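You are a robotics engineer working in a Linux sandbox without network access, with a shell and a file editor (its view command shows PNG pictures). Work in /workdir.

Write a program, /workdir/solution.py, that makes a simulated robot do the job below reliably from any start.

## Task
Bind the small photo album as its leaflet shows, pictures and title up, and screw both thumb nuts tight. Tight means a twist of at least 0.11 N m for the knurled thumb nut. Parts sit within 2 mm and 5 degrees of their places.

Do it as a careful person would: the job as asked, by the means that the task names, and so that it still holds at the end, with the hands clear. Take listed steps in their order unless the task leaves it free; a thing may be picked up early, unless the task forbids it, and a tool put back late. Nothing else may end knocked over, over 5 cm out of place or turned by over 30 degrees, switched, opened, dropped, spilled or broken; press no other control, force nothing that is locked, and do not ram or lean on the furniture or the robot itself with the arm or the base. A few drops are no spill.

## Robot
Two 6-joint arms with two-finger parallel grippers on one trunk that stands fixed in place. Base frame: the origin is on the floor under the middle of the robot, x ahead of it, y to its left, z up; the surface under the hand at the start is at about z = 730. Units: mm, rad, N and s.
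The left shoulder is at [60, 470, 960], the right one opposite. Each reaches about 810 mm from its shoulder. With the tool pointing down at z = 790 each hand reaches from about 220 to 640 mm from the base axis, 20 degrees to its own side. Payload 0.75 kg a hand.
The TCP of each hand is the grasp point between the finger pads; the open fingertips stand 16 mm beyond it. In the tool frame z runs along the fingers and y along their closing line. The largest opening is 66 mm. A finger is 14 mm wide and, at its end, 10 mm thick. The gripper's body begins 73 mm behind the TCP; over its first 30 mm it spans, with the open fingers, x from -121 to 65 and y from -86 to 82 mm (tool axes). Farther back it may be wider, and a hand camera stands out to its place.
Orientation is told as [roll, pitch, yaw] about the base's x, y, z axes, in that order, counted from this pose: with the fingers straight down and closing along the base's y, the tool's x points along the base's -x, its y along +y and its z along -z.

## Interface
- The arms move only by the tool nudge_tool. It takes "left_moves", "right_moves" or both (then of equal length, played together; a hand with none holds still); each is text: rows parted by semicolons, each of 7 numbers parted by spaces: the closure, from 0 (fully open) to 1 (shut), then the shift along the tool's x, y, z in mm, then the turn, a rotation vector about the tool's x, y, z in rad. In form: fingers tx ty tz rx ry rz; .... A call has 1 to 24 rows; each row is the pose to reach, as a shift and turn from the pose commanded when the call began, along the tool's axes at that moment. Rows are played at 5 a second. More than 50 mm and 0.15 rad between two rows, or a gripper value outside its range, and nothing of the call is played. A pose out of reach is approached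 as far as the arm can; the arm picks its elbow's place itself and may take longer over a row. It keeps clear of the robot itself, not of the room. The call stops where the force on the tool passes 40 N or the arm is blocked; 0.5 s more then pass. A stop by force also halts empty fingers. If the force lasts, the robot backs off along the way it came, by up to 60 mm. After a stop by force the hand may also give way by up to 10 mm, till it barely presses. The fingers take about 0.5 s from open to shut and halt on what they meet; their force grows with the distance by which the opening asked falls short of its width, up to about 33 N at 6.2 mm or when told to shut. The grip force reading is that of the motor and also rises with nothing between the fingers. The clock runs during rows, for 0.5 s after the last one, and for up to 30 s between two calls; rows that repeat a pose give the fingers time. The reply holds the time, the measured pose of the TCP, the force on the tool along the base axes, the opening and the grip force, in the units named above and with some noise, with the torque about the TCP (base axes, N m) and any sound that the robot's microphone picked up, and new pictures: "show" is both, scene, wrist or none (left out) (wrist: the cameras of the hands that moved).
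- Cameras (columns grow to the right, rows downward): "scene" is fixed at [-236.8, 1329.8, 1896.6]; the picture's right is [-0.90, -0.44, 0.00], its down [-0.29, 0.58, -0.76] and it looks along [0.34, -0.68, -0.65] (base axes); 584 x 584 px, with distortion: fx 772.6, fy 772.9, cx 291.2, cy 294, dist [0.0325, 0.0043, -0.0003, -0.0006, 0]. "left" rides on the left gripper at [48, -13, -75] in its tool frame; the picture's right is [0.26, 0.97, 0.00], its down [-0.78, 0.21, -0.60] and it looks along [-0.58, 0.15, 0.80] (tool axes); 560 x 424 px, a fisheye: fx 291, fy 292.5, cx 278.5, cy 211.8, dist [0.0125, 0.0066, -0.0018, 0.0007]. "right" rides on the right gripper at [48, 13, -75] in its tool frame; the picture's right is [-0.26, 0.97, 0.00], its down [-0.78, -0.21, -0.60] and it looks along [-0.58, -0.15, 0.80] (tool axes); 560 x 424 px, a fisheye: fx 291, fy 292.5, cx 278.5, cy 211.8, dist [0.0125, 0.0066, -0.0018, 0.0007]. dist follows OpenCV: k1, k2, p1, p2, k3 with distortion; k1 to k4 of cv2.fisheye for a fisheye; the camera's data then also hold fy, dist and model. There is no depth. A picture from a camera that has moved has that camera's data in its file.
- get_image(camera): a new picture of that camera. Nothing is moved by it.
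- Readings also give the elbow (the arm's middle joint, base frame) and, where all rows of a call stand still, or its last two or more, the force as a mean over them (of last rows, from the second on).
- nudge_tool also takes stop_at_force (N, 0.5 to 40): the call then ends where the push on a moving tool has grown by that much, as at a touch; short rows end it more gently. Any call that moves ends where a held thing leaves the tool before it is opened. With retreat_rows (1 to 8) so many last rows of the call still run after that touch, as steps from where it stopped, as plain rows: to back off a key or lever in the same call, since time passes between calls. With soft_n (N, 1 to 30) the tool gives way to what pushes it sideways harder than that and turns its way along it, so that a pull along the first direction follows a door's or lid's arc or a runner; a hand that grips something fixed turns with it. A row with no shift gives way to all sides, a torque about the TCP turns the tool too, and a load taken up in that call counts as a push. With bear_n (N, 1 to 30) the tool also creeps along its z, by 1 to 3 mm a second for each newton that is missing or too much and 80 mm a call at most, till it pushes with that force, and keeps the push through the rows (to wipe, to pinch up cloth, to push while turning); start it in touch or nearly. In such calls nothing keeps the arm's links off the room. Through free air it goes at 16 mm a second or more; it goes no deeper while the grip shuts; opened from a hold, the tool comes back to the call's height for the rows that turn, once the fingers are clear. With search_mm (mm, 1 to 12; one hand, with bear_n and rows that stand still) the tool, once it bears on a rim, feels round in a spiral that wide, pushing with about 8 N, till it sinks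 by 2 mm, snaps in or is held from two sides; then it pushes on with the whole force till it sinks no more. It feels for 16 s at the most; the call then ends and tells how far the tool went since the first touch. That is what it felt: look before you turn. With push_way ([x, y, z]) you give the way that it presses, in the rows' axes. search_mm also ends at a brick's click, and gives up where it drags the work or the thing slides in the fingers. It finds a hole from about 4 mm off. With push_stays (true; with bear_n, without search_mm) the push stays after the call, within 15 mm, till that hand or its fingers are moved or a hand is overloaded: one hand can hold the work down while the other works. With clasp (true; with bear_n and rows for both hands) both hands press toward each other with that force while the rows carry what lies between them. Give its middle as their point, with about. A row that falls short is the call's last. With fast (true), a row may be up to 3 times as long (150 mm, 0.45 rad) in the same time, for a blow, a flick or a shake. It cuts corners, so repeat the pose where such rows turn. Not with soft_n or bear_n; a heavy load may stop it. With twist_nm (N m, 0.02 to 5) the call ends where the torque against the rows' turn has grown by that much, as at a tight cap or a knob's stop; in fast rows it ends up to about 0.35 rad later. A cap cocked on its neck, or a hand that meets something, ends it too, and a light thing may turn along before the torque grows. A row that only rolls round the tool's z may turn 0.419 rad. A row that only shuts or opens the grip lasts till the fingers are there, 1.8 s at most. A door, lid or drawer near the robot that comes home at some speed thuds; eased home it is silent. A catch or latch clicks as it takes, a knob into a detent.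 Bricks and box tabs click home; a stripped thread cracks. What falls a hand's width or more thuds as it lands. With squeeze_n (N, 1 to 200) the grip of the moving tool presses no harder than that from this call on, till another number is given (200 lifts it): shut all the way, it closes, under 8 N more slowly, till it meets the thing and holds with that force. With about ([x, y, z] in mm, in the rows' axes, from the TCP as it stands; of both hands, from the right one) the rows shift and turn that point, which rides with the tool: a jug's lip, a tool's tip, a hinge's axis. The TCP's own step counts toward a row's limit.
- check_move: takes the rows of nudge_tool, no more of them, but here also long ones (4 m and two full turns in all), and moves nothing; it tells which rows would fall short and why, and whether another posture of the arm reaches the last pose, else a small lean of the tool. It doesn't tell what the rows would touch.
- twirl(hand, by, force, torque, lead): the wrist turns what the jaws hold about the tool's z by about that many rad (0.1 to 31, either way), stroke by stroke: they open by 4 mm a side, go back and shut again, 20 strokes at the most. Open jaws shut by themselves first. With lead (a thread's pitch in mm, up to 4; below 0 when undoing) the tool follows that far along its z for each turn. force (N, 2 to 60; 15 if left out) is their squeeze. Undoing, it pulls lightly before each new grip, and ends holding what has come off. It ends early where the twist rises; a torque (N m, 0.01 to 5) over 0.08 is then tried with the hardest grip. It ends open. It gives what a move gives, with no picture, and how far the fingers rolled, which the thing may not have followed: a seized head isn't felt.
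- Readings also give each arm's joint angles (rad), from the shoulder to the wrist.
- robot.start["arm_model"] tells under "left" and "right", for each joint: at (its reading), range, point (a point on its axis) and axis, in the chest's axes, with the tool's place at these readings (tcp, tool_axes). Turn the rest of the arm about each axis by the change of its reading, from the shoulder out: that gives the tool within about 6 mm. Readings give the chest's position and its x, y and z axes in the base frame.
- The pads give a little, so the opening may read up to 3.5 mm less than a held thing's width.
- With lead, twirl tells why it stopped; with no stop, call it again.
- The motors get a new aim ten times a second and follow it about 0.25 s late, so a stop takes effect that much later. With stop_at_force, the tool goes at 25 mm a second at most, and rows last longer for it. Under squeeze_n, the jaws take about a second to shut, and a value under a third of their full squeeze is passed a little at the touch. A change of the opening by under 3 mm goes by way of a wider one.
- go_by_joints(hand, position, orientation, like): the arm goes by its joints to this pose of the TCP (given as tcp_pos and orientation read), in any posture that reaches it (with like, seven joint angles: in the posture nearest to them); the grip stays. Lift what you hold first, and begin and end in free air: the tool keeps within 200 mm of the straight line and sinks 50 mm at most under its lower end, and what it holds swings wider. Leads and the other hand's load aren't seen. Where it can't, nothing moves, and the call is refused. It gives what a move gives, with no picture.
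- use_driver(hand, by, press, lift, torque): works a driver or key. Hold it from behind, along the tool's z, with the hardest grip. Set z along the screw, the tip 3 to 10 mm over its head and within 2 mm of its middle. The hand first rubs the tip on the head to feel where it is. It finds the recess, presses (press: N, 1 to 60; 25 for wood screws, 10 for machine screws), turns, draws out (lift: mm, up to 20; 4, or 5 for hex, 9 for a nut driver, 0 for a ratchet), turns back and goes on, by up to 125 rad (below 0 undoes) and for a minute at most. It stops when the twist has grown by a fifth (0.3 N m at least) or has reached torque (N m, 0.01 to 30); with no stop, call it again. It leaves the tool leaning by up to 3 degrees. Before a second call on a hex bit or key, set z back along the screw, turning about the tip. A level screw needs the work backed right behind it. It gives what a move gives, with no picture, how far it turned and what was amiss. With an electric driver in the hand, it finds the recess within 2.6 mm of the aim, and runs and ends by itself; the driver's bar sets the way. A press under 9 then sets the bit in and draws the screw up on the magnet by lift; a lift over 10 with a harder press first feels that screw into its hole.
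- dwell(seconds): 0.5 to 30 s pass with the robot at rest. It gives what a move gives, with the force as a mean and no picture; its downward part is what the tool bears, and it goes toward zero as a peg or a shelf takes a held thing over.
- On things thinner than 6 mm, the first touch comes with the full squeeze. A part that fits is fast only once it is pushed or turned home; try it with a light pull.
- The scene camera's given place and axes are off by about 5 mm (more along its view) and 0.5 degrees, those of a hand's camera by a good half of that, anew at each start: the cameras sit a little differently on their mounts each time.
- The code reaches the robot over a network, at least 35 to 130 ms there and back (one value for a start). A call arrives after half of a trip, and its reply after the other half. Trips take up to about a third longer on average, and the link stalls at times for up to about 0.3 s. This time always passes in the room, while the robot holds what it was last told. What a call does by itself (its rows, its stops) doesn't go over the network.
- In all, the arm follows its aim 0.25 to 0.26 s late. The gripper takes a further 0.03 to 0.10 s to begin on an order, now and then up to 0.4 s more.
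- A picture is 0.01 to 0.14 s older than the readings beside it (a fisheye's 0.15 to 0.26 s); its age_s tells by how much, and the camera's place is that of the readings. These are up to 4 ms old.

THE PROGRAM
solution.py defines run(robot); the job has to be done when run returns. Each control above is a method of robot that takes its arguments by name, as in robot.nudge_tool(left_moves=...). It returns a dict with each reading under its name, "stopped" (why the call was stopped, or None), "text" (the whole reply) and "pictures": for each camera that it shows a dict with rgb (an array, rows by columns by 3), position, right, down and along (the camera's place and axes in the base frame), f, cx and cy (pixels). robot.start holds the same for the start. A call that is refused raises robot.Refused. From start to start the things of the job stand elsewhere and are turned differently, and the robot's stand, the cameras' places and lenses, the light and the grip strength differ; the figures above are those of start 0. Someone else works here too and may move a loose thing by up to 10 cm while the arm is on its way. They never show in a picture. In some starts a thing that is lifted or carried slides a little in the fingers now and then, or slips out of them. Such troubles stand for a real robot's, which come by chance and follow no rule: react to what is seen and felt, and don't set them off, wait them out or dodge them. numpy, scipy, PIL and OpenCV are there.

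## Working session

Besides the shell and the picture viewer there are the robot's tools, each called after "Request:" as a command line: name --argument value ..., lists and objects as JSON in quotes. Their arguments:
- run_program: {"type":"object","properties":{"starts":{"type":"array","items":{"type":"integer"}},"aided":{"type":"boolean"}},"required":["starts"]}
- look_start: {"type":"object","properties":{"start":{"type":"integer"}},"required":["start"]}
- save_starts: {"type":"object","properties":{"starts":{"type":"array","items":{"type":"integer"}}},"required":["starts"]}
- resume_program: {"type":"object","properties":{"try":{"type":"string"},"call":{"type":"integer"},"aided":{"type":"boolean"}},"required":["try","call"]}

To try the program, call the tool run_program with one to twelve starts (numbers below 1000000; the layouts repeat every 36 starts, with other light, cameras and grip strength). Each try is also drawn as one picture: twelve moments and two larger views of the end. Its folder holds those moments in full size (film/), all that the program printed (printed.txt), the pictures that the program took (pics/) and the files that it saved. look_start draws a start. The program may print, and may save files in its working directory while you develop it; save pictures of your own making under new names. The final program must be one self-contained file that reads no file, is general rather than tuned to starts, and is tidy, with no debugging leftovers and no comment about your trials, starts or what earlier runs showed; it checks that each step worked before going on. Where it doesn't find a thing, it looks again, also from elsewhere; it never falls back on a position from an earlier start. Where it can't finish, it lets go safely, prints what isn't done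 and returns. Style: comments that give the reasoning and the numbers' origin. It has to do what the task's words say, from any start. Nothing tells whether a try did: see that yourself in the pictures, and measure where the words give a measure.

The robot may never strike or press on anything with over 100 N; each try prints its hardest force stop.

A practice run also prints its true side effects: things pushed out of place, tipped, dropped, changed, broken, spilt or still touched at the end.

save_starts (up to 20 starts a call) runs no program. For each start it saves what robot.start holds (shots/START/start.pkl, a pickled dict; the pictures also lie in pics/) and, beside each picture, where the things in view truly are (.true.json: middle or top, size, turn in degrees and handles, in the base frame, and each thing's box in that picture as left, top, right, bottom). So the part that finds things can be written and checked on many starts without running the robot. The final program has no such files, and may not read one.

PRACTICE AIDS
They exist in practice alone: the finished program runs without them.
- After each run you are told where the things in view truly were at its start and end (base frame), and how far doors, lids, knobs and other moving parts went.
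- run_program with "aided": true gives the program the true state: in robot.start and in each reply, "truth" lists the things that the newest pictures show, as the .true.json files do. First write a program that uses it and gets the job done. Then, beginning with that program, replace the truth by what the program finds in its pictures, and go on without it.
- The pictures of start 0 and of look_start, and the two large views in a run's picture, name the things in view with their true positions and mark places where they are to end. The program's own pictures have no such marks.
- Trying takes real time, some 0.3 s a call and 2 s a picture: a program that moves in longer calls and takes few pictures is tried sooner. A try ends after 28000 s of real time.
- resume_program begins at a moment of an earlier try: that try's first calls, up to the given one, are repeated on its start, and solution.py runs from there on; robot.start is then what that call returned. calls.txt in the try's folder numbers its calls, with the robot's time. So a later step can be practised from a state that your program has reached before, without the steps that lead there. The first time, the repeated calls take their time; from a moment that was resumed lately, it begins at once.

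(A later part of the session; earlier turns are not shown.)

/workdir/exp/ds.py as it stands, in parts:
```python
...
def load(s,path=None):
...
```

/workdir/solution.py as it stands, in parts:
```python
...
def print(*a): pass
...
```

```bash
cd /workdir && cat src/d_shapes.py src/e_fitting.py src/f_calibration.py
```

```text
# ------------------------------------------------------------------------------ the parts' shapes

# A part's origin is the middle of its underside. For the leaves x runs along the length, and +y
# is the side of the holes. The sizes were measured on the parts.
TABLE, JIG_TOP = 730.0, 744.0
LENGTH, LEAF_WIDTH, SPACER_WIDTH = 170.0, 58.0, 15.0
HOLE_X, HOLE_Y, HOLE_RADIUS = 60.0, 21.5, 3.0
PAGE_BOARD, PAGE_PHOTOS, SPACER, COVER = 2.0, 5.0, 3.0, 4.0     # heights
POST_TOP = 36.0                                                 # over the back cover's underside
NUT_RADIUS, NUT_HEIGHT, NUT_HEAD = 8.5, 13.0, 6.0

# What an edge looks like: the part's colour ends, white begins, or a thin bright line.
OUTLINE, WHITE, LINE = range(3)


def rectangle(x0, x1, y0, y1, z, look, wall=0.0, step=4.0, inward=False):
    """Edge points as rows of place (3), outward direction (2), look and the wall's height."""
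    rows = []
    for start, end, outward in (((x0, y0), (x1, y0), (0, -1)), ((x0, y1), (x1, y1), (0, 1)),
                                ((x0, y0), (x0, y1), (-1, 0)), ((x1, y0), (x1, y1), (1, 0))):
        length = np.hypot(*np.subtract(end, start))
        count = max(5, int(length / step))
        for share in np.linspace(2.5 / length, 1 - 2.5 / length, count):
            spot = np.add(start, np.subtract(end, start) * share)
            rows.append([*spot, z, *np.multiply(outward, -1 if inward else 1), look, wall])
    return rows


def circle(x, y, z, radius, wall, count, hole):
    ways = [(np.cos(a), np.sin(a)) for a in np.arange(count) * 2 * np.pi / count]
    sign = -1 if hole else 1
    return [[x + radius * c, y + radius * s, z, sign * c, sign * s, OUTLINE, wall] for c, s in ways]


def holes(y, thickness):
    return [row for x in (-HOLE_X, HOLE_X)
            for row in circle(x, y, thickness, HOLE_RADIUS, thickness, 10, True)]


class Shape:
    """What is known of a kind of part: its size, its colour and the edges that show."""

    def __init__(self, name, colour, width, thickness, edges, hole_y=HOLE_Y, length=LENGTH):
        self.name, self.colour, self.hole_y = name, colour, hole_y
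        self.length, self.width, self.thickness = length, width, thickness
        self.is_page = name.endswith("page")
        self.height = PAGE_PHOTOS if self.is_page else thickness
        edges = np.array(edges, float)
        self.points, self.looks, self.walls = edges[:, :3], edges[:, 5], edges[:, 6]
        self.outward = np.column_stack([edges[:, 3:5], np.zeros(len(edges))])
        self.along = np.cross((0, 0, 1), self.outward)

    def cloud(self, step=4.0, margin=0.0):
        """Points that cover the part's underside."""
        spans = [np.linspace(-size / 2 - margin, size / 2 + margin, int(size / step) + 2)
                 for size in (self.length, self.width)]
        return grid(*spans).reshape(-1, 3)


def board_outline(width, thickness):
    return rectangle(-LENGTH / 2, LENGTH / 2, -width / 2, width / 2, thickness, OUTLINE, thickness)


def page_shape(colour):
    photos = [row for x in (-54, 0, 54) for row in
              rectangle(x - 25.5, x + 25.5, -25.4, 7.6, PAGE_PHOTOS, WHITE, step=6, inward=True)]
    return Shape(colour + " page", colour, LEAF_WIDTH, PAGE_BOARD,
                 board_outline(LEAF_WIDTH, PAGE_BOARD) + photos + holes(HOLE_Y, PAGE_BOARD))


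PAGES = [page_shape(colour) for colour in ("blue", "orange", "yellow", "green")]
BACK_COVER = Shape("back cover", "brown", LEAF_WIDTH, COVER, board_outline(LEAF_WIDTH, COVER))
FRONT_COVER = Shape("front cover", "brown", LEAF_WIDTH, COVER,
                    board_outline(LEAF_WIDTH, COVER) + holes(HOLE_Y, COVER)
                    + rectangle(-54, 54, -20.7, 2.0, COVER, LINE))
SPACER_STRIP = Shape("spacer", "grey", SPACER_WIDTH, SPACER,
                     board_outline(SPACER_WIDTH, SPACER) + holes(0, SPACER), hole_y=0.0)
NUT = Shape("thumb nut", "brass", 2 * NUT_RADIUS, NUT_HEIGHT,
            circle(0, 0, NUT_HEIGHT, NUT_RADIUS, NUT_HEAD, 32, False), length=2 * NUT_RADIUS)

# The leaflet's order, from the back cover up.
LEAVES = [shape for page in PAGES for shape in (page, SPACER_STRIP)] + [FRONT_COVER]
# ------------------------------------------------------------------ fitting a shape to pictures

class Edges:
    """The places in one picture where a shape's edges may be, near where a pose puts them."""

    def __init__(self, view, shape, place, covariance):
        self.view = view
        eye = carry(inverse(place), view.pose[:3, 3])
        points = shape.points.copy()
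        sight = eye - points
        facing = (sight * shape.outward).sum(1) / np.maximum(sight[:, 2], 1)
        # A wall that faces the camera ends at its foot. On a page it is much darker than the top,
        # which makes two close edges, and the raised photos hide the far edges beside them.
        points[:, 2] -= shape.walls * (facing > 0)
        usable = sight[:, 2] > 10
        if shape.is_page:
            hidden = (facing < -0.6) & (points[:, 1] < 10)
            usable &= (shape.looks != OUTLINE) | ((facing < 0.15) & ~hidden)
        to_camera = inverse(view.pose) @ place
        pixels, beside, beyond = (view.lens(carry(to_camera, points + way))
                                  for way in (0, 0.1 * shape.along, 0.1 * shape.outward))
        normals = (beside - pixels)[:, ::-1] * (1, -1)
        normals *= (np.sign(((beyond - pixels) * normals).sum(1))
                    / (np.linalg.norm(normals, axis=1) + 1e-9))[:, None]
        usable &= sample(view.clear, pixels[None])[0] > 0
        self.index = np.flatnonzero(usable)
        self.points, self.normals = points[usable], normals[usable]
        self.reach = 2.0
        self.found, self.strength = np.zeros((2, len(self.points), 3))
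        if usable.any():
            slopes = self.predict(place)[1]
            sigma = np.sqrt(((slopes @ covariance) * slopes).sum(1))
            self.search(shape, pixels[usable], shape.looks[usable], np.minimum(2 + 2.2 * sigma, 30))

    def search(self, shape, pixels, looks, reaches):
        """Keeps the three best edges on the line across each point."""
        self.reach = np.percentile(reaches, 80)
        offsets = np.arange(-np.ceil(reaches.max()) - 3, np.ceil(reaches.max()) + 3.1, 0.5)
        lines = pixels[:, None] + offsets[:, None] * self.normals[:, None]
        aside = 1.2 * self.normals[:, None, ::-1] * (1, -1)
        rgb, own = (sum(sample(image, lines + k * aside) for k in (-1, 0, 1)) / 3
                    for image in (self.view.rgb, self.view.colour(shape.colour)))
        rgb /= self.view.level

        def at(values, shift):
            return values[:, 6 + shift:len(offsets) - 6 + shift]

        white, light = rgb.min(2), rgb.mean(2)
        signal = np.choose(looks.astype(int)[:, None], [
            np.linalg.norm(at(rgb, 1) - at(rgb, -1), axis=2),
            2 * (at(white, 1) - at(white, -1)),
            2 * at(light, 0) - at(light, 3) - at(light, -3)])
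        inside = np.maximum(at(own, -3), at(own, -5))
        gate = np.choose(looks.astype(int)[:, None], [
            inside * (1 - np.minimum(at(own, 4), at(own, 6))),
            np.clip((at(white, 3) - 0.9) / 0.3, 0, 1) * np.clip(3 * inside, 0.3, 1),
            np.minimum(at(own, 6), at(own, -6)) / 2 + 0.5])
        clear = sample(self.view.clear, lines) > 0
        score = np.clip(signal / 0.12, 0, 1) * gate * at(clear, 2) * at(clear, -2)
        score *= np.abs(at(offsets[None], 0)) <= reaches[:, None]
        score = score[:, 1:-1] * ((signal[:, 1:-1] >= signal[:, :-2])
                                  & (signal[:, 1:-1] > signal[:, 2:]))
        best = np.argsort(-score, axis=1)[:, :3]
        self.strength = np.take_along_axis(score, best, 1)
        self.found = ((pixels * self.normals).sum(1)[:, None] + offsets[6]
                      + 0.5 * peak_places(signal, best + 1))

    def predict(self, place):
        """Where a pose puts each edge across its line, and how that changes with the pose."""
        to_camera = inverse(self.view.pose) @ place
        steps = np.vstack([np.zeros(3), np.eye(3) * 0.01])[:, None]
        across = (self.view.lens(carry(to_camera, self.points + steps)) * self.normals).sum(2)
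        slopes = (across[1:] - across[0]).T / 0.01
        return across[0], np.hstack([slopes, np.cross(self.points, slopes)])

    def match(self, place, scale):
        """For each point the likeliest edge's distance and its weight, and the slopes."""
        across, slopes = self.predict(place)
        misses = self.found - across[:, None]
        weights = self.strength / (1 + (misses / scale) ** 2) ** 2
        rows, best = np.arange(len(across)), weights.argmax(1)
        return misses[rows, best], weights[rows, best], slopes


class Fit:
    """The pose that best lays a shape's edges on those of some pictures, given a first guess.

    `support` counts the edge points that were found and `share` is their part of those in view.
    Steps and covariances are along the part's own axes.
    """

    def __init__(self, shape, views, guess, covariance, rounds=3):
        self.shape, self.pose = shape, guess
        prior, doubt = np.linalg.inv(covariance), covariance
        for done in range(1, rounds + 1):
            self.edges = [Edges(view, shape, self.pose, doubt) for view in views]
            # Far edges count at first; then the scale narrows to a pixel.
            for scale in np.geomspace(max(e.reach for e in self.edges) * 0.8, 1.2, 6):
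                self.information, pull = np.zeros((6, 6)), np.zeros(6)
                for edges in self.edges:
                    misses, weights, slopes = edges.match(self.pose, scale)
                    weights = weights / max(scale / 2, 1) ** 2
                    self.information += slopes.T @ (slopes * weights[:, None])
                    pull += slopes.T @ (weights * misses)
                self.covariance = np.linalg.inv(self.information + prior)
                self.pose = stepped(self.pose, self.covariance
                                    @ (pull - prior @ step_between(guess, self.pose)))
            doubt = 2 * self.covariance + covariance * 0.1 ** done
        self.weights = [edges.match(self.pose, 1.8)[1] for edges in self.edges]
        self.support = sum(weights.sum() for weights in self.weights)
        self.share = self.support / max(1, sum(map(len, self.weights)))

    def share_of(self, chosen):
        """The share that was found of some of the shape's points, and how many were in view."""
        weights = np.concatenate([w[chosen[e.index]] for w, e in zip(self.weights, self.edges)])
        return weights.sum() / max(1, len(weights)), len(weights)


class Plan:
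    """A picture redrawn as seen from straight above, on a level plane, 2 mm to a cell."""

    CELL = 2.0

    def __init__(self, view, height, middle=None, reach=None):
        eye = view.pose[:3, 3]
        reach = 1.7 * (eye[2] - height) if reach is None else reach    # 60 degrees off the plumb
        self.view, self.height, self.middle = view, height, eye[:2] if middle is None else middle
        span = np.arange(-reach, reach, self.CELL)
        self.spots = grid(span + self.middle[0], span + self.middle[1], height)
        self.pixels = view.pixels(self.spots)
        self.seen = np.float32(sample(view.clear, self.pixels) > 0)

    def colour(self, name):
        return sample(self.view.colour(name), self.pixels) * self.seen

    def bars(self, colour, width, most):
        """Poses of the likeliest bars of this colour and width and of the leaves' length.

        Bare table counts against a bar; what is hidden or covered by other parts counts neither
        way, and the same colour beside or beyond it counts against it.
        """
        own = self.colour(colour)
        rows, columns = np.nonzero(cv2.blur(own, (5, 5)) > 0.7)
        if len(rows) < 40:
            return []
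        layers = cv2.blur(np.dstack([own - self.colour("bare"), own]), (2, 2), anchor=(0, 0))
        solid = np.column_stack([columns, rows])
        along, across = 5.0, 2.0 if width < 30 else 3.0      # mm to a cell of the turned plan
        size = (round(LENGTH / along) | 1, round(width / across) - 1 | 1)
        area = along * across * size[0] * size[1] / (LENGTH * width)
        peaks = []
        for yaw in np.radians(np.arange(0, 180, 4)):
            axes = turn((0, 0, yaw))[:2, :2] * (along, across) / self.CELL
            cells = solid @ np.linalg.inv(axes).T
            low, high = cells.min(0) - (26, 8), cells.max(0) + (26, 8)
            warp = np.column_stack([axes, axes @ low])
            turned = cv2.warpAffine(layers, warp, tuple(np.int32(high - low).tolist()),
                                    flags=cv2.INTER_LINEAR | cv2.WARP_INVERSE_MAP)
            fill, near, far = (cv2.boxFilter(turned[..., k], -1, (size[0] + 2 * a, size[1] + 2 * b),
                                             normalize=False, borderType=cv2.BORDER_CONSTANT)
                               for k, a, b in ((0, 0, 0), (1, 1, 1), (1, 3, 4)))
            score = (fill - 1.2 * (far - near)) * area / (size[0] * size[1])
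            for y, x in np.argwhere((score > 0.22) & (score >= cv2.dilate(score, np.ones((5, 15))))):
                spot = self.spots[0, 0, :2] + (warp @ (x, y, 1) + 0.5) * self.CELL
                peaks.append((score[y, x], flat_pose(*spot, self.height, yaw)))
        chosen = []
        for _, place in sorted(peaks, key=lambda peak: -peak[0]):
            if len(chosen) < most and not any(overlap(place, other, width) > 0.6 for other in chosen):
                chosen.append(place)
        return chosen


def overlap(place, other, width):
    """The share of a bar's middle line that runs within another bar, seen from above."""
    line = carry(place, np.linspace(-LENGTH / 2, LENGTH / 2, 18)[:, None] * (1, 0, 0))
    line = (line - other[:3, 3]) @ turn((0, 0, yaw_of(other)))
    return np.mean((abs(line[:, 0]) < LENGTH / 2 + 30) & (abs(line[:, 1]) < 0.6 * width))


HALF_TURN = pose(rotation=(0, 0, np.pi))


def first_doubt(view, place):
    """How far a part may be from a guess made on a level plane: mostly along the line of sight."""
    sight = carry(inverse(place), view.pose[:3, 3])
    sight = np.r_[sight / sight[2], 0, 0, 0]
    return spread(4, 2, 1, 0.12, 0.1, 0.03) + np.outer(sight, sight) * 9 ** 2


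def find_in_view(shape, plan):
    """The fits of a leaf or spacer that one picture bears out, the best first."""
    if shape.is_page:
        # The photos break up a page's colour, so it is found by the plain strip with the holes.
        bars = [bar @ flip @ pose((0, -18.5, 0)) for bar in plan.bars(shape.colour, 21, 2)
                for flip in (np.eye(4), HALF_TURN)]
    else:
        bars = plan.bars(shape.colour, shape.width, 6 if shape is SPACER_STRIP else 3)
        bars += [bar @ HALF_TURN for bar in bars if shape is FRONT_COVER]
    guesses = [raised(bar, -shape.thickness) for bar in bars]
    fits = [Fit(shape, [plan.view], guess, first_doubt(plan.view, guess)) for guess in guesses]
    return sorted(filter(believable, fits), key=lambda fit: -fit.support)


def believable(fit):
    """Whether enough of a shape's edges were found, and those that tell it from look-alikes."""
    shape = fit.shape
    if fit.support < (12 if shape is NUT else 25) or fit.share < 0.35:
        return False
    if shape.is_page or shape is FRONT_COVER:
        share, count = fit.share_of(shape.looks != OUTLINE)
        return share > 0.3 and count >= 10
    return True
# --------------------------------------------------------------------------------- calibration

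# What the error model leaves unexplained between one posture and another.
POSTURE_DOUBT = spread(0.3, 0.3, 0.3, 0.002, 0.002, 0.002)


class Sighting:
    """A resting part's pose relative to the camera in one picture."""

    def __init__(self, key, fit):
        view = fit.edges[0].view
        self.key, self.kinematics, self.joints = key, view.kinematics, view.joints
        self.relative = inverse(view.pose) @ fit.pose
        self.information = fit.information @ np.linalg.inv(np.eye(6)
                                                           + POSTURE_DOUBT @ fit.information)

    def place(self, errors=None):
        return self.kinematics.camera_pose(self.joints, errors) @ self.relative


def calibrate(priors, sightings):
    """Sets the arms' errors so that all sightings of each part agree; returns the parts' poses.

    `priors` gives each arm's kinematics its expected errors and their information matrix.
    The back cover lies level in its jig, which ties the result to the table.
    """
    places = {}
    for sighting in sorted(sightings, key=lambda s: np.trace(s.information[:3, :3])):
        places[sighting.key] = sighting.place()
    count = len(ERROR_USUAL)
    slots = {arm: count * i + np.arange(count) for i, arm in enumerate(priors)}
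    slots.update({key: count * len(priors) + 6 * i + np.arange(6) for i, key in enumerate(places)})
    for tolerance in (100, 40, 15, 8, 4, 3, 3):
        size = count * len(priors) + 6 * len(places)
        normal, pull = np.eye(size) * 1e-4, np.zeros(size)

        def add(columns, slopes, miss, information):
            normal[np.ix_(columns, columns)] += slopes.T @ information @ slopes
            pull[columns] -= slopes.T @ information @ miss

        for arm, (expected, information) in priors.items():
            add(slots[arm], np.eye(count), arm.errors - expected, information)
        if BACK_COVER in places:
            jig = places[BACK_COVER]
            slopes = np.zeros((3, 6))
            slopes[0, 2], slopes[1, 4], slopes[2, 3] = 1, -1, 1
            add(slots[BACK_COVER], slopes, np.array([jig[2, 3] - JIG_TOP, jig[2, 0], jig[2, 1]]),
                np.linalg.inv(spread(1.0, 0.002, 0.002)))
        nudged = {}
        for sighting in sightings:
            arm, joints = sighting.kinematics, sighting.joints
            if id(joints) not in nudged:
                nudged[id(joints)] = [arm.camera_pose(joints, arm.errors + nudge)
                                      for nudge in np.diag(ERROR_SIGMA) * 1e-3]
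            seen = sighting.place()
            changes = inverse(seen) @ np.array(nudged[id(joints)]) @ sighting.relative
            slopes = np.hstack([changes[:, :3, 3], changes[:, [2, 0, 1], [1, 2, 0]]]).T
            miss = step_between(places[sighting.key], seen)
            sighting.misfit = np.sqrt(max(0, miss @ sighting.information @ miss))
            add(np.r_[slots[arm], slots[sighting.key]],
                np.hstack([slopes / (ERROR_SIGMA * 1e-3), -np.eye(6)]), miss,
                sighting.information / (1 + (sighting.misfit / tolerance) ** 2) ** 2)
        step = np.linalg.solve(normal, pull)
        for arm in priors:
            arm.errors = arm.errors + step[slots[arm]]
        places = {key: stepped(place, step[slots[key]]) for key, place in places.items()}
    return places
```

View /workdir/start0/pics/000_scene.png

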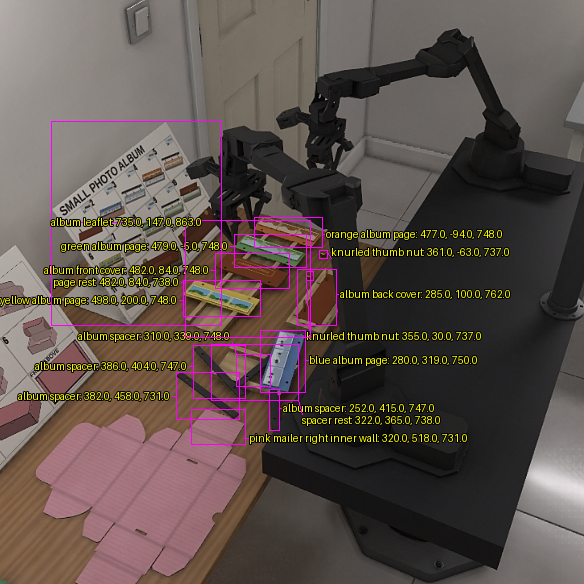

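```bash
cd /workdir && cat exp/base.py && cat solution.py && cat exp/ds.py exp/t5.py exp/t6.py build.py tools/m.py && ls runs/003_start0/pics view pics | head -100
```

```text
import numpy as np, pickle, cv2
from scipy.spatial.transform import Rotation as Rot
R0=np.diag([-1.,1,-1])
def rpy2R(o): return Rot.from_euler('xyz',o).as_matrix()@R0
def R2rpy(R): return Rot.from_matrix(R@R0).as_euler('xyz')
LOG=[]
class Arm:
    def __init__(s,robot,h):
        s.r=robot;s.h=h;s.rep=robot.start
        s.cp,s.cR=s.meas();s.g=0.
    def meas(s): return np.array(s.rep[s.h+'_tcp_pos'],float),rpy2R(s.rep[s.h+'_orientation'])
    def go(s,p=None,R=None,g=None,step=30,hold=0,show=None,tag='',**k):
        p=s.cp if p is None else np.array(p,float);R=s.cR if R is None else R
        if g is not None:s.g=g
        while True:
            d=s.cR.T@(p-s.cp);w=Rot.from_matrix(s.cR.T@R).as_rotvec()
            n=int(max(1,np.ceil(np.linalg.norm(d)/step),np.ceil(np.linalg.norm(w)/.13)))
            m=min(n,24-hold)
            fr=[(i+1)/n for i in range(m)]+[m/n]*hold
            rows=';'.join(' '.join('%.4f'%v for v in [s.g,*(d*f),*(w*f)]) for f in fr)
            kw=dict(k)
            if show and m==n: kw['show']=show
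            s.rep=s.r.nudge_tool(**{s.h+'_moves':rows},**kw)
            s.cp=s.cp+s.cR@(d*m/n);s.cR=s.cR@Rot.from_rotvec(w*m/n).as_matrix()
            s.log(tag)
            if m==n or s.rep['stopped']:return s.rep
    def log(s,tag):
        p,R=s.meas()
        LOG.append(dict(tag=tag,h=s.h,cp=s.cp.copy(),cR=s.cR.copy(),rep=dict(s.rep)))
        print(tag,s.h,'t',s.rep['time'],'cmd',s.cp.round(1),'err',(p-s.cp).round(1),'rot',np.degrees(Rot.from_matrix(R@s.cR.T).as_rotvec()).round(2),'F',s.rep[s.h+'_wrist_force'],'w',s.rep[s.h+'_gripper_width'],s.rep[s.h+'_gripper_force'],s.rep['stopped'])
    def pic(s,tag='',cam=None):
        r=s.r.get_image(camera=cam or s.h)
        LOG.append(dict(tag=tag,h=s.h,cp=s.cp.copy(),cR=s.cR.copy(),rep=dict(r)))
        return r
def save(): pickle.dump(LOG,open('log.pkl','wb'))
import numpy as np, pickle, cv2
from scipy.spatial.transform import Rotation as Rot
R0=np.diag([-1.,1,-1])
def rpy2R(o): return Rot.from_euler('xyz',o).as_matrix()@R0
def R2rpy(R): return Rot.from_matrix(R@R0).as_euler('xyz')
LOG=[]
class Arm:
    def __init__(s,robot,h):
        s.r=robot;s.h=h;s.rep=robot.start
        s.cp,s.cR=s.meas();s.g=0.
    def meas(s): return np.array(s.rep[s.h+'_tcp_pos'],float),rpy2R(s.rep[s.h+'_orientation'])
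    def go(s,p=None,R=None,g=None,step=30,hold=0,show=None,tag='',**k):
        p=s.cp if p is None else np.array(p,float);R=s.cR if R is None else R
        if g is not None:s.g=g
        while True:
            d=s.cR.T@(p-s.cp);w=Rot.from_matrix(s.cR.T@R).as_rotvec()
            n=int(max(1,np.ceil(np.linalg.norm(d)/step),np.ceil(np.linalg.norm(w)/.13)))
            m=min(n,24-hold)
            fr=[(i+1)/n for i in range(m)]+[m/n]*hold
            rows=';'.join(' '.join('%.4f'%v for v in [s.g,*(d*f),*(w*f)]) for f in fr)
            kw=dict(k)
            if show and m==n: kw['show']=show
            s.rep=s.r.nudge_tool(**{s.h+'_moves':rows},**kw)
            s.cp=s.cp+s.cR@(d*m/n);s.cR=s.cR@Rot.from_rotvec(w*m/n).as_matrix()
            s.log(tag)
            if m==n or s.rep['stopped']:return s.rep
    def log(s,tag):
        p,R=s.meas()
        LOG.append(dict(tag=tag,h=s.h,cp=s.cp.copy(),cR=s.cR.copy(),rep=dict(s.rep)))
        print(tag,s.h,'t',s.rep['time'],'cmd',s.cp.round(1),'err',(p-s.cp).round(1),'rot',np.degrees(Rot.from_matrix(R@s.cR.T).as_rotvec()).round(2),'F',s.rep[s.h+'_wrist_force'],'w',s.rep[s.h+'_gripper_width'],s.rep[s.h+'_gripper_force'],s.rep['stopped'])
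    def pic(s,tag='',cam=None):
        r=s.r.get_image(camera=cam or s.h)
        LOG.append(dict(tag=tag,h=s.h,cp=s.cp.copy(),cR=s.cR.copy(),rep=dict(r)))
        return r
def save(): pickle.dump(LOG,open('log.pkl','wb'))
import numpy as np
from scipy.spatial.transform import Rotation as Rot
J=[0,1,3,4,5,6]
def rv(v):
    a=np.linalg.norm(v)
    if a<1e-12: return np.eye(3)
    k=v/a;K=np.array([[0,-k[2],k[1]],[k[2],0,-k[0]],[-k[1],k[0],0]])
    return np.eye(3)+np.sin(a)*K+(1-np.cos(a))*K@K
class Kin:
    def __init__(s,start,h):
        m=start['arm_model'][h];o=np.array([0,0,960.])
        s.q0=np.array(m['at'])[J];s.pt=np.array(m['point'])[J]+o;s.ax=np.array(m['axis'])[J];s.ax/=np.linalg.norm(s.ax,axis=1)[:,None]
        s.p0=np.array(m['tcp'])+o;s.R0=Rot.from_matrix(np.array(m['tool_axes']).T).as_matrix();s.rng=np.array(m['range'])[J]
    def fk(s,q,jac=False):
        R=np.eye(3);t=np.zeros(3);A=[];P=[]
        for i in range(6):
            A.append(R@s.ax[i]);P.append(R@s.pt[i]+t)
            Ri=rv(s.ax[i]*(q[i]-s.q0[i]));t=t+R@(s.pt[i]-Ri@s.pt[i]);R=R@Ri
        p=R@s.p0+t
        if not jac: return p,R@s.R0
        A=np.array(A);P=np.array(P)
        return p,R@s.R0,np.vstack([np.cross(A,p-P).T,A.T]),A,P
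    def ik(s,p,R,q):
        q=np.array(q,float)
        for i in range(40):
            a,B,Jm,_,_=s.fk(q,True)
            e=np.r_[p-a,Rot.from_matrix(R@B.T).as_rotvec()]
            d=np.linalg.solve(Jm,e);q+=d*min(1,.3/max(1e-9,abs(d).max()))
            if abs(d).max()<1e-7:break
        return q
import builtins
def print(*a): pass
def run(robot):
    h='left';a=Arm(robot,h);K=Kin(robot.start,h);rng=np.random.default_rng(1)
    T=[]
    def qm():
        p,R=a.meas();return K.ik(p,R,np.array(a.rep[h+'_joint angles'])[J])
    def send(qs,tag,**k):
        rows=[]
        for q in qs:
            p,R=K.fk(q);rows.append(' '.join('%.5f'%v for v in [0,*(a.cR.T@(p-a.cp)),*Rot.from_matrix(a.cR.T@R).as_rotvec()]))
        q0=qm();a.rep=robot.nudge_tool(left_moves=';'.join(rows));a.cp,a.cR=p,R
        T.append(dict(tag=tag,qs=np.array(qs),q0=q0,q1=qm(),F=a.rep[h+'_wrist_force'],M=a.rep[h+'_ft_torque'],t=a.rep['time'],**k));pickle.dump(T,open('T.pkl','wb'))
    for P in [np.array([340,60,880.]),np.array([330,330,880.])]:
        R=rpy2R([0,0,-1.57])
        a.go(P,R,hold=2)
        q0=K.ik(P,R,qm());qc=q0.copy();d=np.array([4,16,10,6,7,5])/1000
        for sgn,n in [(1,3),(-1,4),(1,4)]:
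            for i in range(n):
                t=qc+sgn*d*(.9 if i<2 and n==3 or i<3 and n==4 else .5)
                send([qc+(t-qc)*f for f in (.25,.5,.75,1)],'take');qc=t
            for i in range(10):
                t=qc+sgn*.002
                send([qc+(t-qc)*f for f in (.5,1)],'fine');qc=t
        send([qc]*10,'wait')
        send([qc+(q0-qc)*f for f in (.25,.5,.75,1)],'back');qc=q0
"""offline survey dataset"""
import sys,pickle,json,subprocess,time
sys.path[:0]=['/workdir','/workdir/tools']
import os
if not os.environ.get('NB'): subprocess.run(['python','/workdir/build.py','lib'])
from lib import *
from m import mont
np.set_printoptions(precision=2,suppress=True,linewidth=200)
STARTS=[2,5,7,10,12,19,23,24,25,27,28,35]
def reading(r,h): return pose(r[h+'_tcp_pos'],Rotation.from_euler('xyz',r[h+'_orientation']).as_matrix()@FINGERS_DOWN)
def load(s,path=None):
    st=pickle.load(open(f'/workdir/shots/{s}/start.pkl','rb'));LG=pickle.load(open(path or f'/workdir/runs/005_start{s}/log.pkl','rb'))
    K={h:Kinematics(st,h) for h in('left','right')};V={h:[] for h in K}
    for l in LG:
        r=l['rep'];h=l['h']
        if r.get('pictures') and h+'_tcp_pos' in r:
            q=K[h].joints_for_reading(reading(r,h),np.array(r[h+'_joint angles'])[JOINTS])
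            V[h].append(View(K[h],r['pictures'][h],q,r[h+'_gripper_width']))
    T={}
    for l in LG:
        for t in l['rep'].get('truth',[]): T[t['name'],tuple(t['centre'])]=t
    return K,V,list(T.values())
def prep(s):
    K,V,T=load(s);MI={}
    for h in K:
        op=[v for v in V[h] if v.opening>64]
        K[h].errors[10:],MI[h]=calibrate_mount(op)
        for v in V[h]: v.refresh()
        c=colour_cast(op[:8])
        for v in V[h]: v.balance(c)
    return K,V,T,MI
PAL={'bare':(90,90,90),'brown':(20,40,140),'orange':(0,140,255),'yellow':(0,255,255),'green':(0,200,0),'blue':(255,80,0),'grey':(255,0,255)}
def classim(v):
    I=sum(v.colour(n)[...,None]*np.float32(c) for n,c in PAL.items());I=np.maximum(I,v.colour('brass')[...,None]*np.float32((255,0,0)))
    return np.uint8(np.clip(I,0,255)*(.4+.6*v.clear[...,None]))
def bgr(v): return v.picture[...,::-1].copy()
from ds import *
def draw(I,f,k=0,sc=1):
    e=f.edges[k];u=e.view.pixels(carry(f.pose,e.points))
    for p,w in zip(u,f.weights[k]): cv2.circle(I,tuple(np.int32((p+.5)*sc-.5).tolist()),1,(0,int(255*w),int(255*(1-w))),-1)
if __name__=='__main__':
    s=int(sys.argv[1]);K,V,T,MI=prep(s);o=[]
    for h in K:
        for v in V[h][:8]:
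            t=time.time();P=Plan(v,747);I=bgr(v);out=[]
            for sh in PAGES+[FRONT_COVER,BACK_COVER]:
                for f in find_in_view(sh,P)[:2]:
                    draw(I,f);out.append('%s %s l%d y%d n%d %.2f'%(sh.name[:2],f.pose[:3,3].round(),np.degrees(lean_of(f.pose)),np.degrees(yaw_of(f.pose)),f.support,f.share))
            print(h[0],round(time.time()-t,1),' | '.join(out));o.append(I)
    print([(t['name'][:8],t['centre'],t['yaw'],t['tilt']) for t in T if 'album' in t['name'] and 'spacer' not in t['name']])
    mont(o[:6]+o[9:12],3,'/workdir/view/a.png')
from ds import *
def name2shape(n):
    for sh in PAGES:
        if n.startswith(sh.colour): return sh
    return {'album front cover':FRONT_COVER,'album back cover':BACK_COVER,'album spacer':SPACER_STRIP,'knurled thumb nut':NUT}.get(n)
def priors(K,MI,free=False):
    P={}
    for h,k in K.items():
        I=np.diag(ERROR_SIGMA**-2.);e=ERROR_USUAL.copy();e[10:]=k.errors[10:]
        if not free: I[10:,10:]=np.linalg.inv(np.linalg.inv(MI[h])+spread(.3,.3,.3,.001,.001,.001))
        P[k]=(e,I)
    return P
def boot(s,free=False):
    K,V,T,MI=prep(s);TT={name2shape(t['name']):t for t in T};S=[]
    for h in K:
        for v in V[h][:9]:
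            P=Plan(v,747)
            for sh in PAGES+[FRONT_COVER,BACK_COVER]:
                if sh not in TT: continue
                for f in find_in_view(sh,P):
                    if np.linalg.norm(f.pose[:2,3]-TT[sh]['centre'][:2])<45:
                        if sh is BACK_COVER and f.pose[1,0]>0: f=Fit(sh,[v],f.pose@HALF_TURN,first_doubt(v,f.pose@HALF_TURN))
                        if np.cos(yaw_of(f.pose)-np.radians(TT[sh]['yaw']))>.9: S.append(Sighting(sh,f));break
    m0={h:K[h].errors[10:13].copy() for h in K}
    pl=calibrate(priors(K,MI,free),S)
    for h in K:
        for v in V[h]: v.refresh()
    return K,V,T,TT,S,pl,m0
if __name__=='__main__':
    for s in map(int,sys.argv[1:]):
        K,V,T,TT,S,pl,m0=boot(s,True)
        print(s,len(S),'misfit',np.percentile([x.misfit for x in S],[50,80,95]),'mount diff',*[K[h].errors[10:13]-m0[h] for h in K])
        print('   ',' '.join('%s%s'%(sh.name[:2],(carry(p,(0,0,(18 if sh is BACK_COVER else sh.height/2)))-TT[sh]['centre']).round(1)) for sh,p in pl.items()))
        pickle.dump(({h:K[h].errors for h in K},{sh.name:p for sh,p in pl.items()}),open(f'cal{s}.pkl','wb'))
"""build.py [final] [extra.py]: concatenate src/*.py into solution.py; 'final' strips lines ending '# dbg' and dbg files."""
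import glob,sys
final='final' in sys.argv
parts=[open(f).read().strip('\n') for f in sorted(glob.glob('/workdir/src/*.py')) if not(final and 'dbg' in f)]
parts+=[open(f).read() for f in sys.argv[1:] if f.endswith('.py')]
s='\n\n\n'.join(parts)+'\n'
if final: s=''.join(l for l in s.splitlines(True) if not l.rstrip().endswith('# dbg'))
open('/workdir/'+('lib.py' if 'lib' in sys.argv else 'solution.py'),'w').write(s)
import cv2,numpy as np,sys
# usage: m.py out cols scale files...
def mont(ims,cols,out,scale=1):
    h=max(i.shape[0] for i in ims);w=max(i.shape[1] for i in ims)
    ims=[cv2.copyMakeBorder(i,0,h-i.shape[0],0,w-i.shape[1],0) for i in ims]
    while len(ims)%cols: ims.append(np.zeros_like(ims[0]))
    M=np.vstack([np.hstack(ims[i:i+cols]) for i in range(0,len(ims),cols)])
    if scale!=1: M=cv2.resize(M,None,fx=scale,fy=scale,interpolation=cv2.INTER_CUBIC if scale>1 else cv2.INTER_AREA)
    cv2.imwrite(out,M)
if __name__=='__main__':
    ims=[cv2.putText(cv2.imread(f),f.split('/')[-1][:-4],(5,15),0,.5,(0,255,255),1) for f in sys.argv[4:]]
    mont(ims,int(sys.argv[2]),sys.argv[1],float(sys.argv[3]))
pics:

runs/003_start0/pics:
000_left.json
000_left.png
000_right.json
000_right.png
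000_scene.json
000_scene.png
003_left.json
003_left.png
006_left.json
006_left.png
008_left.json
008_left.png
011_left.json
011_left.png
082_left.json
082_left.png
084_left.json
084_left.png
086_left.json
086_left.png
090_left.json
090_left.png
092_left.json
092_left.png

view:
a.png
b.png
fm_left.png
fm_right.png
scene0.png
scene1.png
scene2.png
scene3.png
```

```bash
cd /workdir && python3 -c "
import json
d=json.load(open('shots/0/pics/000_scene.true.json'))
for t in (d if isinstance(d,list) else d.get('things',d)): print(t)
"
```

```text
{'name': 'blue album page', 'centre': [280.0, 319.0, 750.0], 'size': [170.0, 58.0, 5.0], 'yaw': 104.0, 'tilt': 4, 'foot_top_z': [744.0, 756.0], 'box': [260, 330, 305, 392]}
{'name': 'album spacer', 'centre': [252.0, 415.0, 747.0], 'size': [170.0, 15.0, 3.0], 'yaw': 119.0, 'tilt': 0, 'foot_top_z': [746.0, 749.0], 'box': [269, 389, 279, 430]}
{'name': 'orange album page', 'centre': [477.0, -94.0, 748.0], 'size': [170.0, 58.0, 5.0], 'yaw': -1.0, 'tilt': 0, 'foot_top_z': [746.0, 751.0], 'box': [254, 217, 322, 247]}
{'name': 'album spacer', 'centre': [310.0, 339.0, 748.0], 'size': [170.0, 15.0, 3.0], 'yaw': 78.0, 'tilt': 3, 'foot_top_z': [743.0, 754.0], 'box': [236, 354, 270, 386]}
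{'name': 'yellow album page', 'centre': [498.0, 200.0, 748.0], 'size': [170.0, 58.0, 5.0], 'yaw': -179.0, 'tilt': 0, 'foot_top_z': [746.0, 751.0], 'box': [183, 280, 260, 316]}
{'name': 'album spacer', 'centre': [386.0, 404.0, 747.0], 'size': [170.0, 15.0, 3.0], 'yaw': -27.0, 'tilt': 0, 'foot_top_z': [746.0, 749.0], 'box': [193, 345, 245, 398]}
{'name': 'green album page', 'centre': [479.0, -5.0, 748.0], 'size': [170.0, 58.0, 5.0], 'yaw': -1.0, 'tilt': 0, 'foot_top_z': [746.0, 751.0], 'box': [234, 234, 306, 267]}
{'name': 'album spacer', 'centre': [382.0, 458.0, 731.0], 'size': [170.0, 15.0, 3.0], 'yaw': 164.0, 'tilt': 0, 'foot_top_z': [730.0, 733.0], 'box': [176, 372, 239, 419]}
{'name': 'album front cover', 'centre': [482.0, 84.0, 748.0], 'size': [170.0, 58.0, 4.0], 'yaw': -1.0, 'tilt': 0, 'foot_top_z': [746.0, 750.0], 'box': [215, 253, 289, 288]}
{'name': 'knurled thumb nut', 'centre': [355.0, 30.0, 737.0], 'size': [17.0, 17.0, 13.0], 'yaw': 93.0, 'tilt': 0, 'foot_top_z': [730.0, 743.0], 'box': [306, 271, 313, 280]}
{'name': 'knurled thumb nut', 'centre': [361.0, -63.0, 737.0], 'size': [17.0, 17.0, 13.0], 'yaw': -36.0, 'tilt': 0, 'foot_top_z': [730.0, 743.0], 'box': [319, 250, 327, 258]}
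{'name': 'album back cover', 'centre': [285.0, 100.0, 762.0], 'size': [170.0, 58.0, 36.0], 'yaw': -90.0, 'tilt': 0, 'foot_top_z': [744.0, 780.0], 'box': [297, 269, 336, 325]}
{'name': 'spacer rest', 'centre': [322.0, 365.0, 738.0], 'size': [156.0, 92.0, 16.0], 'yaw': 2.0, 'tilt': 0, 'foot_top_z': [730.0, 746.0], 'box': [211, 344, 298, 400]}
{'name': 'page rest', 'centre': [482.0, 84.0, 738.0], 'size': [430.0, 92.0, 16.0], 'yaw': -91.0, 'tilt': 0, 'foot_top_z': [730.0, 746.0], 'box': [185, 220, 310, 337]}
{'name': 'album leaflet', 'centre': [735.0, 147.0, 863.0], 'size': [420.0, 193.0, 265.0], 'yaw': -90.0, 'tilt': 0, 'foot_top_z': [730.0, 995.0], 'box': [51, 121, 221, 325]}
{'name': 'pink mailer right inner wall', 'centre': [320.0, 518.0, 731.0], 'handles': [[320.0, 499.0, 731.0]], 'moves': 'turns', 'axis': [-1.0, 0.0, 0.0], 'pivot': [320.0, 545.0, 731.0], 'now': -0.0, 'shut_open': [90.0, 0.0], 'box': [191, 409, 245, 444]}
```

```bash
cd /workdir && python3 tools/m.py view/a.png 3 1 runs/003_start0/pics/{003,006,008,011,082,084,086,090,092}_left.png
```

```text
(no output)
```

View /workdir/view/a.png

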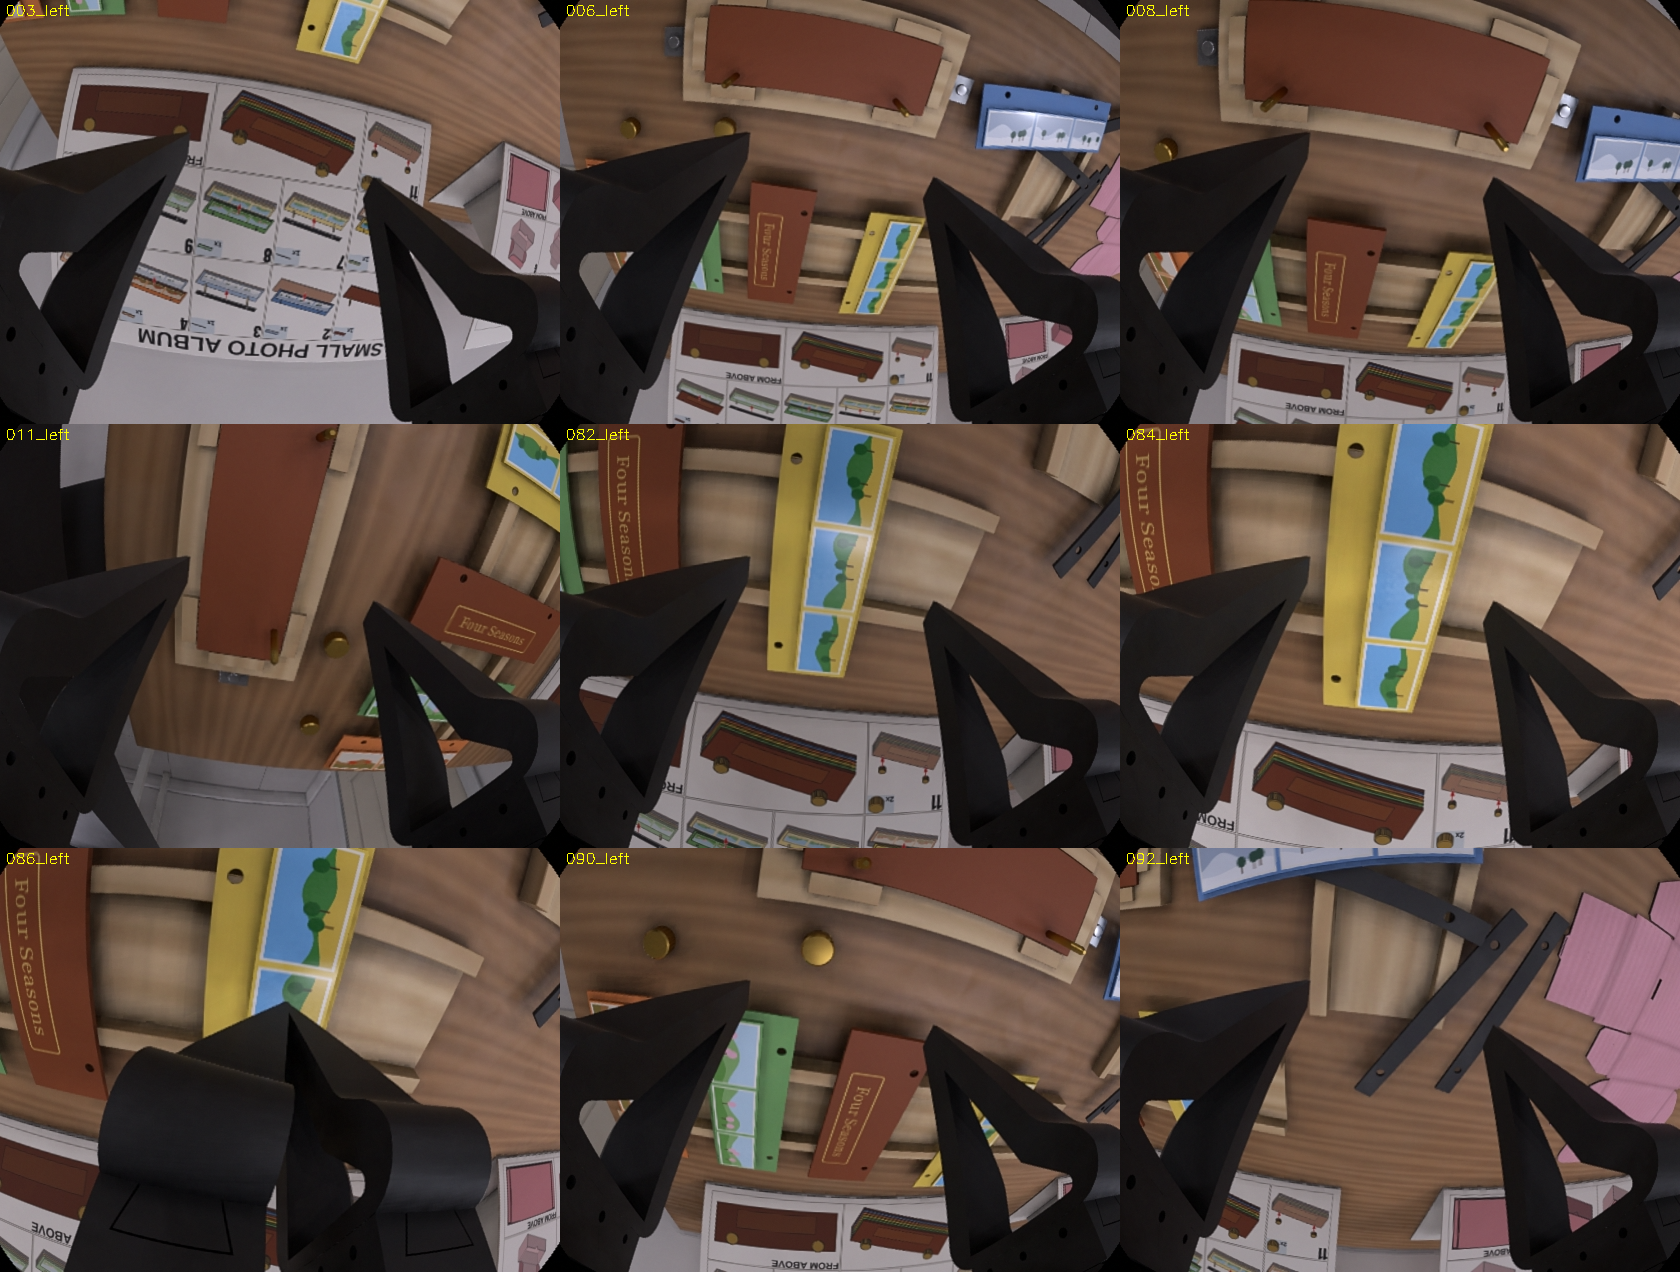

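```bash
cd /workdir && python3 - <<'E'
import pickle,numpy as np
st=pickle.load(open('shots/0/start.pkl','rb'))
print([k for k in st])
for h in('left','right'):
    m=st['arm_model'][h]
    for k in m: print(h,k,np.round(m[k],3).tolist())
print(st['text'][:1500])
E
cat runs/008_start3/calls.txt | head -5; cat exp/fr.py exp/fr2.py; grep -n "" runs/006_start0/printed.txt | head -20
```

```text
['stopped', 'text', 'time', 'left_tcp_pos', 'left_orientation', 'left_wrist_force', 'left_ft_torque', 'left_gripper_width', 'left_gripper_force', 'left_joint angles', 'left_elbow', 'right_tcp_pos', 'right_orientation', 'right_wrist_force', 'right_ft_torque', 'right_gripper_width', 'right_gripper_force', 'right_joint angles', 'right_elbow', 'chest position', 'chest axes', 'pictures', 'arm_model']
left at [0.6, 0.255, 0.0, 1.486, -0.001, 1.412, 0.598]
left range [[-3.054, 3.054], [-1.815, 1.222], [0.0, 0.0], [0.035, 3.107], [-3.054, 3.054], [-1.833, 2.199], [-3.054, 3.054]]
left point [[60.0, 470.0, -48.0], [60.0, 470.0, 0.0], [60.0, 470.0, 0.0], [170.0, 394.8, 275.3], [332.7, 283.5, 241.5], [414.0, 227.9, 224.6], [413.1, 228.7, 119.9]]
left axis [[0.0, 0.0, -1.0], [0.564, 0.825, 0.0], [0.0, 0.0, 0.0], [0.564, 0.825, 0.0], [-0.814, 0.556, 0.169], [0.565, 0.825, 0.001], [0.008, -0.008, 1.0]]
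1 3.6 s nudge_tool
2 5.0 s nudge_tool
3 6.4 s nudge_tool
4 7.9 s nudge_tool
5 8.9 s nudge_tool
import pickle,numpy as np,sys
try:
    import matplotlib;matplotlib.use('Agg');import matplotlib.pyplot as plt
except Exception as e: print(e);plt=None
np.set_printoptions(precision=1,suppress=True,linewidth=200)
T=pickle.load(open('runs/007_start8/T.pkl','rb'))
import cv2
def plot(series,xr,yr,W=420,H=330,title=''):
    I=np.full((H,W,3),255,np.uint8)
    f=lambda x,y:(int((x-xr[0])/(xr[1]-xr[0])*W),int(H-(y-yr[0])/(yr[1]-yr[0])*H))
    for x in np.arange(-50,51,5): cv2.line(I,f(x,yr[0]),f(x,yr[1]),(220,220,220) if x else (0,0,0));cv2.line(I,f(xr[0],x),f(xr[1],x),(220,220,220) if x else (0,0,0))
    for (X,Y),c in zip(series,[(0,0,255),(255,0,0),(0,150,0)]):
        for x,y in zip(X,Y): cv2.circle(I,f(x,y),2,c,-1)
    cv2.putText(I,title,(5,15),0,.5,(0,0,0));return I
o=[]
for j in range(6):
    S=[]
    for tag in ['step','pulse']:
        t=[x for x in T if x['tag']==tag][1:]
        S.append(([(x['qs'][0][j]-x['q0'][j])*1e3 for x in t],[(x['q1'][j]-x['q0'][j])*1e3 for x in t]))
    r=[12,35,35,22,22,14][j]
    o.append(plot(S,(-r,r),(-r/1.5,r/1.5),title='joint %d grid 5 mrad'%j))
sys.path.insert(0,'tools');from m import mont;mont(o,3,'view/a.png')
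for x in T:
    if x['tag'] in('dither','after','c'): print(x['tag'],(x['q1']-x['qs'][-1])*1e3,x['F'],x['M'])
import pickle,numpy as np,sys,glob
sys.path.insert(0,'exp');from kin import *
np.set_printoptions(precision=1,suppress=True,linewidth=200)
T=pickle.load(open(sorted(glob.glob('runs/*/T.pkl'))[-1],'rb'))
for i,x in enumerate(T):
    print(i,x['tag'][:1],'dq',(x['q1']-x['q0'])*1e3,'c-q',-(x['q1']-x['qs'][-1])*1e3)
1:every row is in reach
2:left hand would fall short: row 2 (row 2: the arm is stretched; short by 743.0 mm and 0.0 rad; no clear posture reaches the last pose from here)
3:Traceback (most recent call last):
4:  File "<frozen runpy>", line 203, in _run_module_as_main
5:  File "<frozen runpy>", line 88, in _run_code
8:  File "solution.py", line 92, in run
9:    send([q+d*(-1)**k*A for k,A in enumerate(np.linspace(2.6,.9,16))]+[q],'dither')
10:    ~~~~^^^^^^^^^^^^^^^^^^^^^^^^^^^^^^^^^^^^^^^^^^^^^^^^^^^^^^^^^^^^^^^^^^^^^^^^^^^
11:  File "solution.py", line 77, in send
12:    q0=qm();a.rep=robot.nudge_tool(left_moves=';'.join(rows));a.cp,a.cR=p,R
13:                  ~~~~~~~~~~~~~~~~^^^^^^^^^^^^^^^^^^^^^^^^^^^
16:           ~~~~~~~~~~~~^^
19:Refused: row 1 steps farther than a row can; nothing movedTraceback (most recent call last):
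  File "<stdin>", line 6, in <module>
    return _wrapfunc(a, 'round', decimals=decimals, out=out)
    return _wrapit(obj, method, *args, **kwds)
    result = getattr(arr, method)(*args, **kwds)
numpy._core._exceptions._UFuncOutputCastingError: Cannot cast ufunc 'multiply' output from dtype('float64') to dtype('bool') with casting rule 'same_kind'
```

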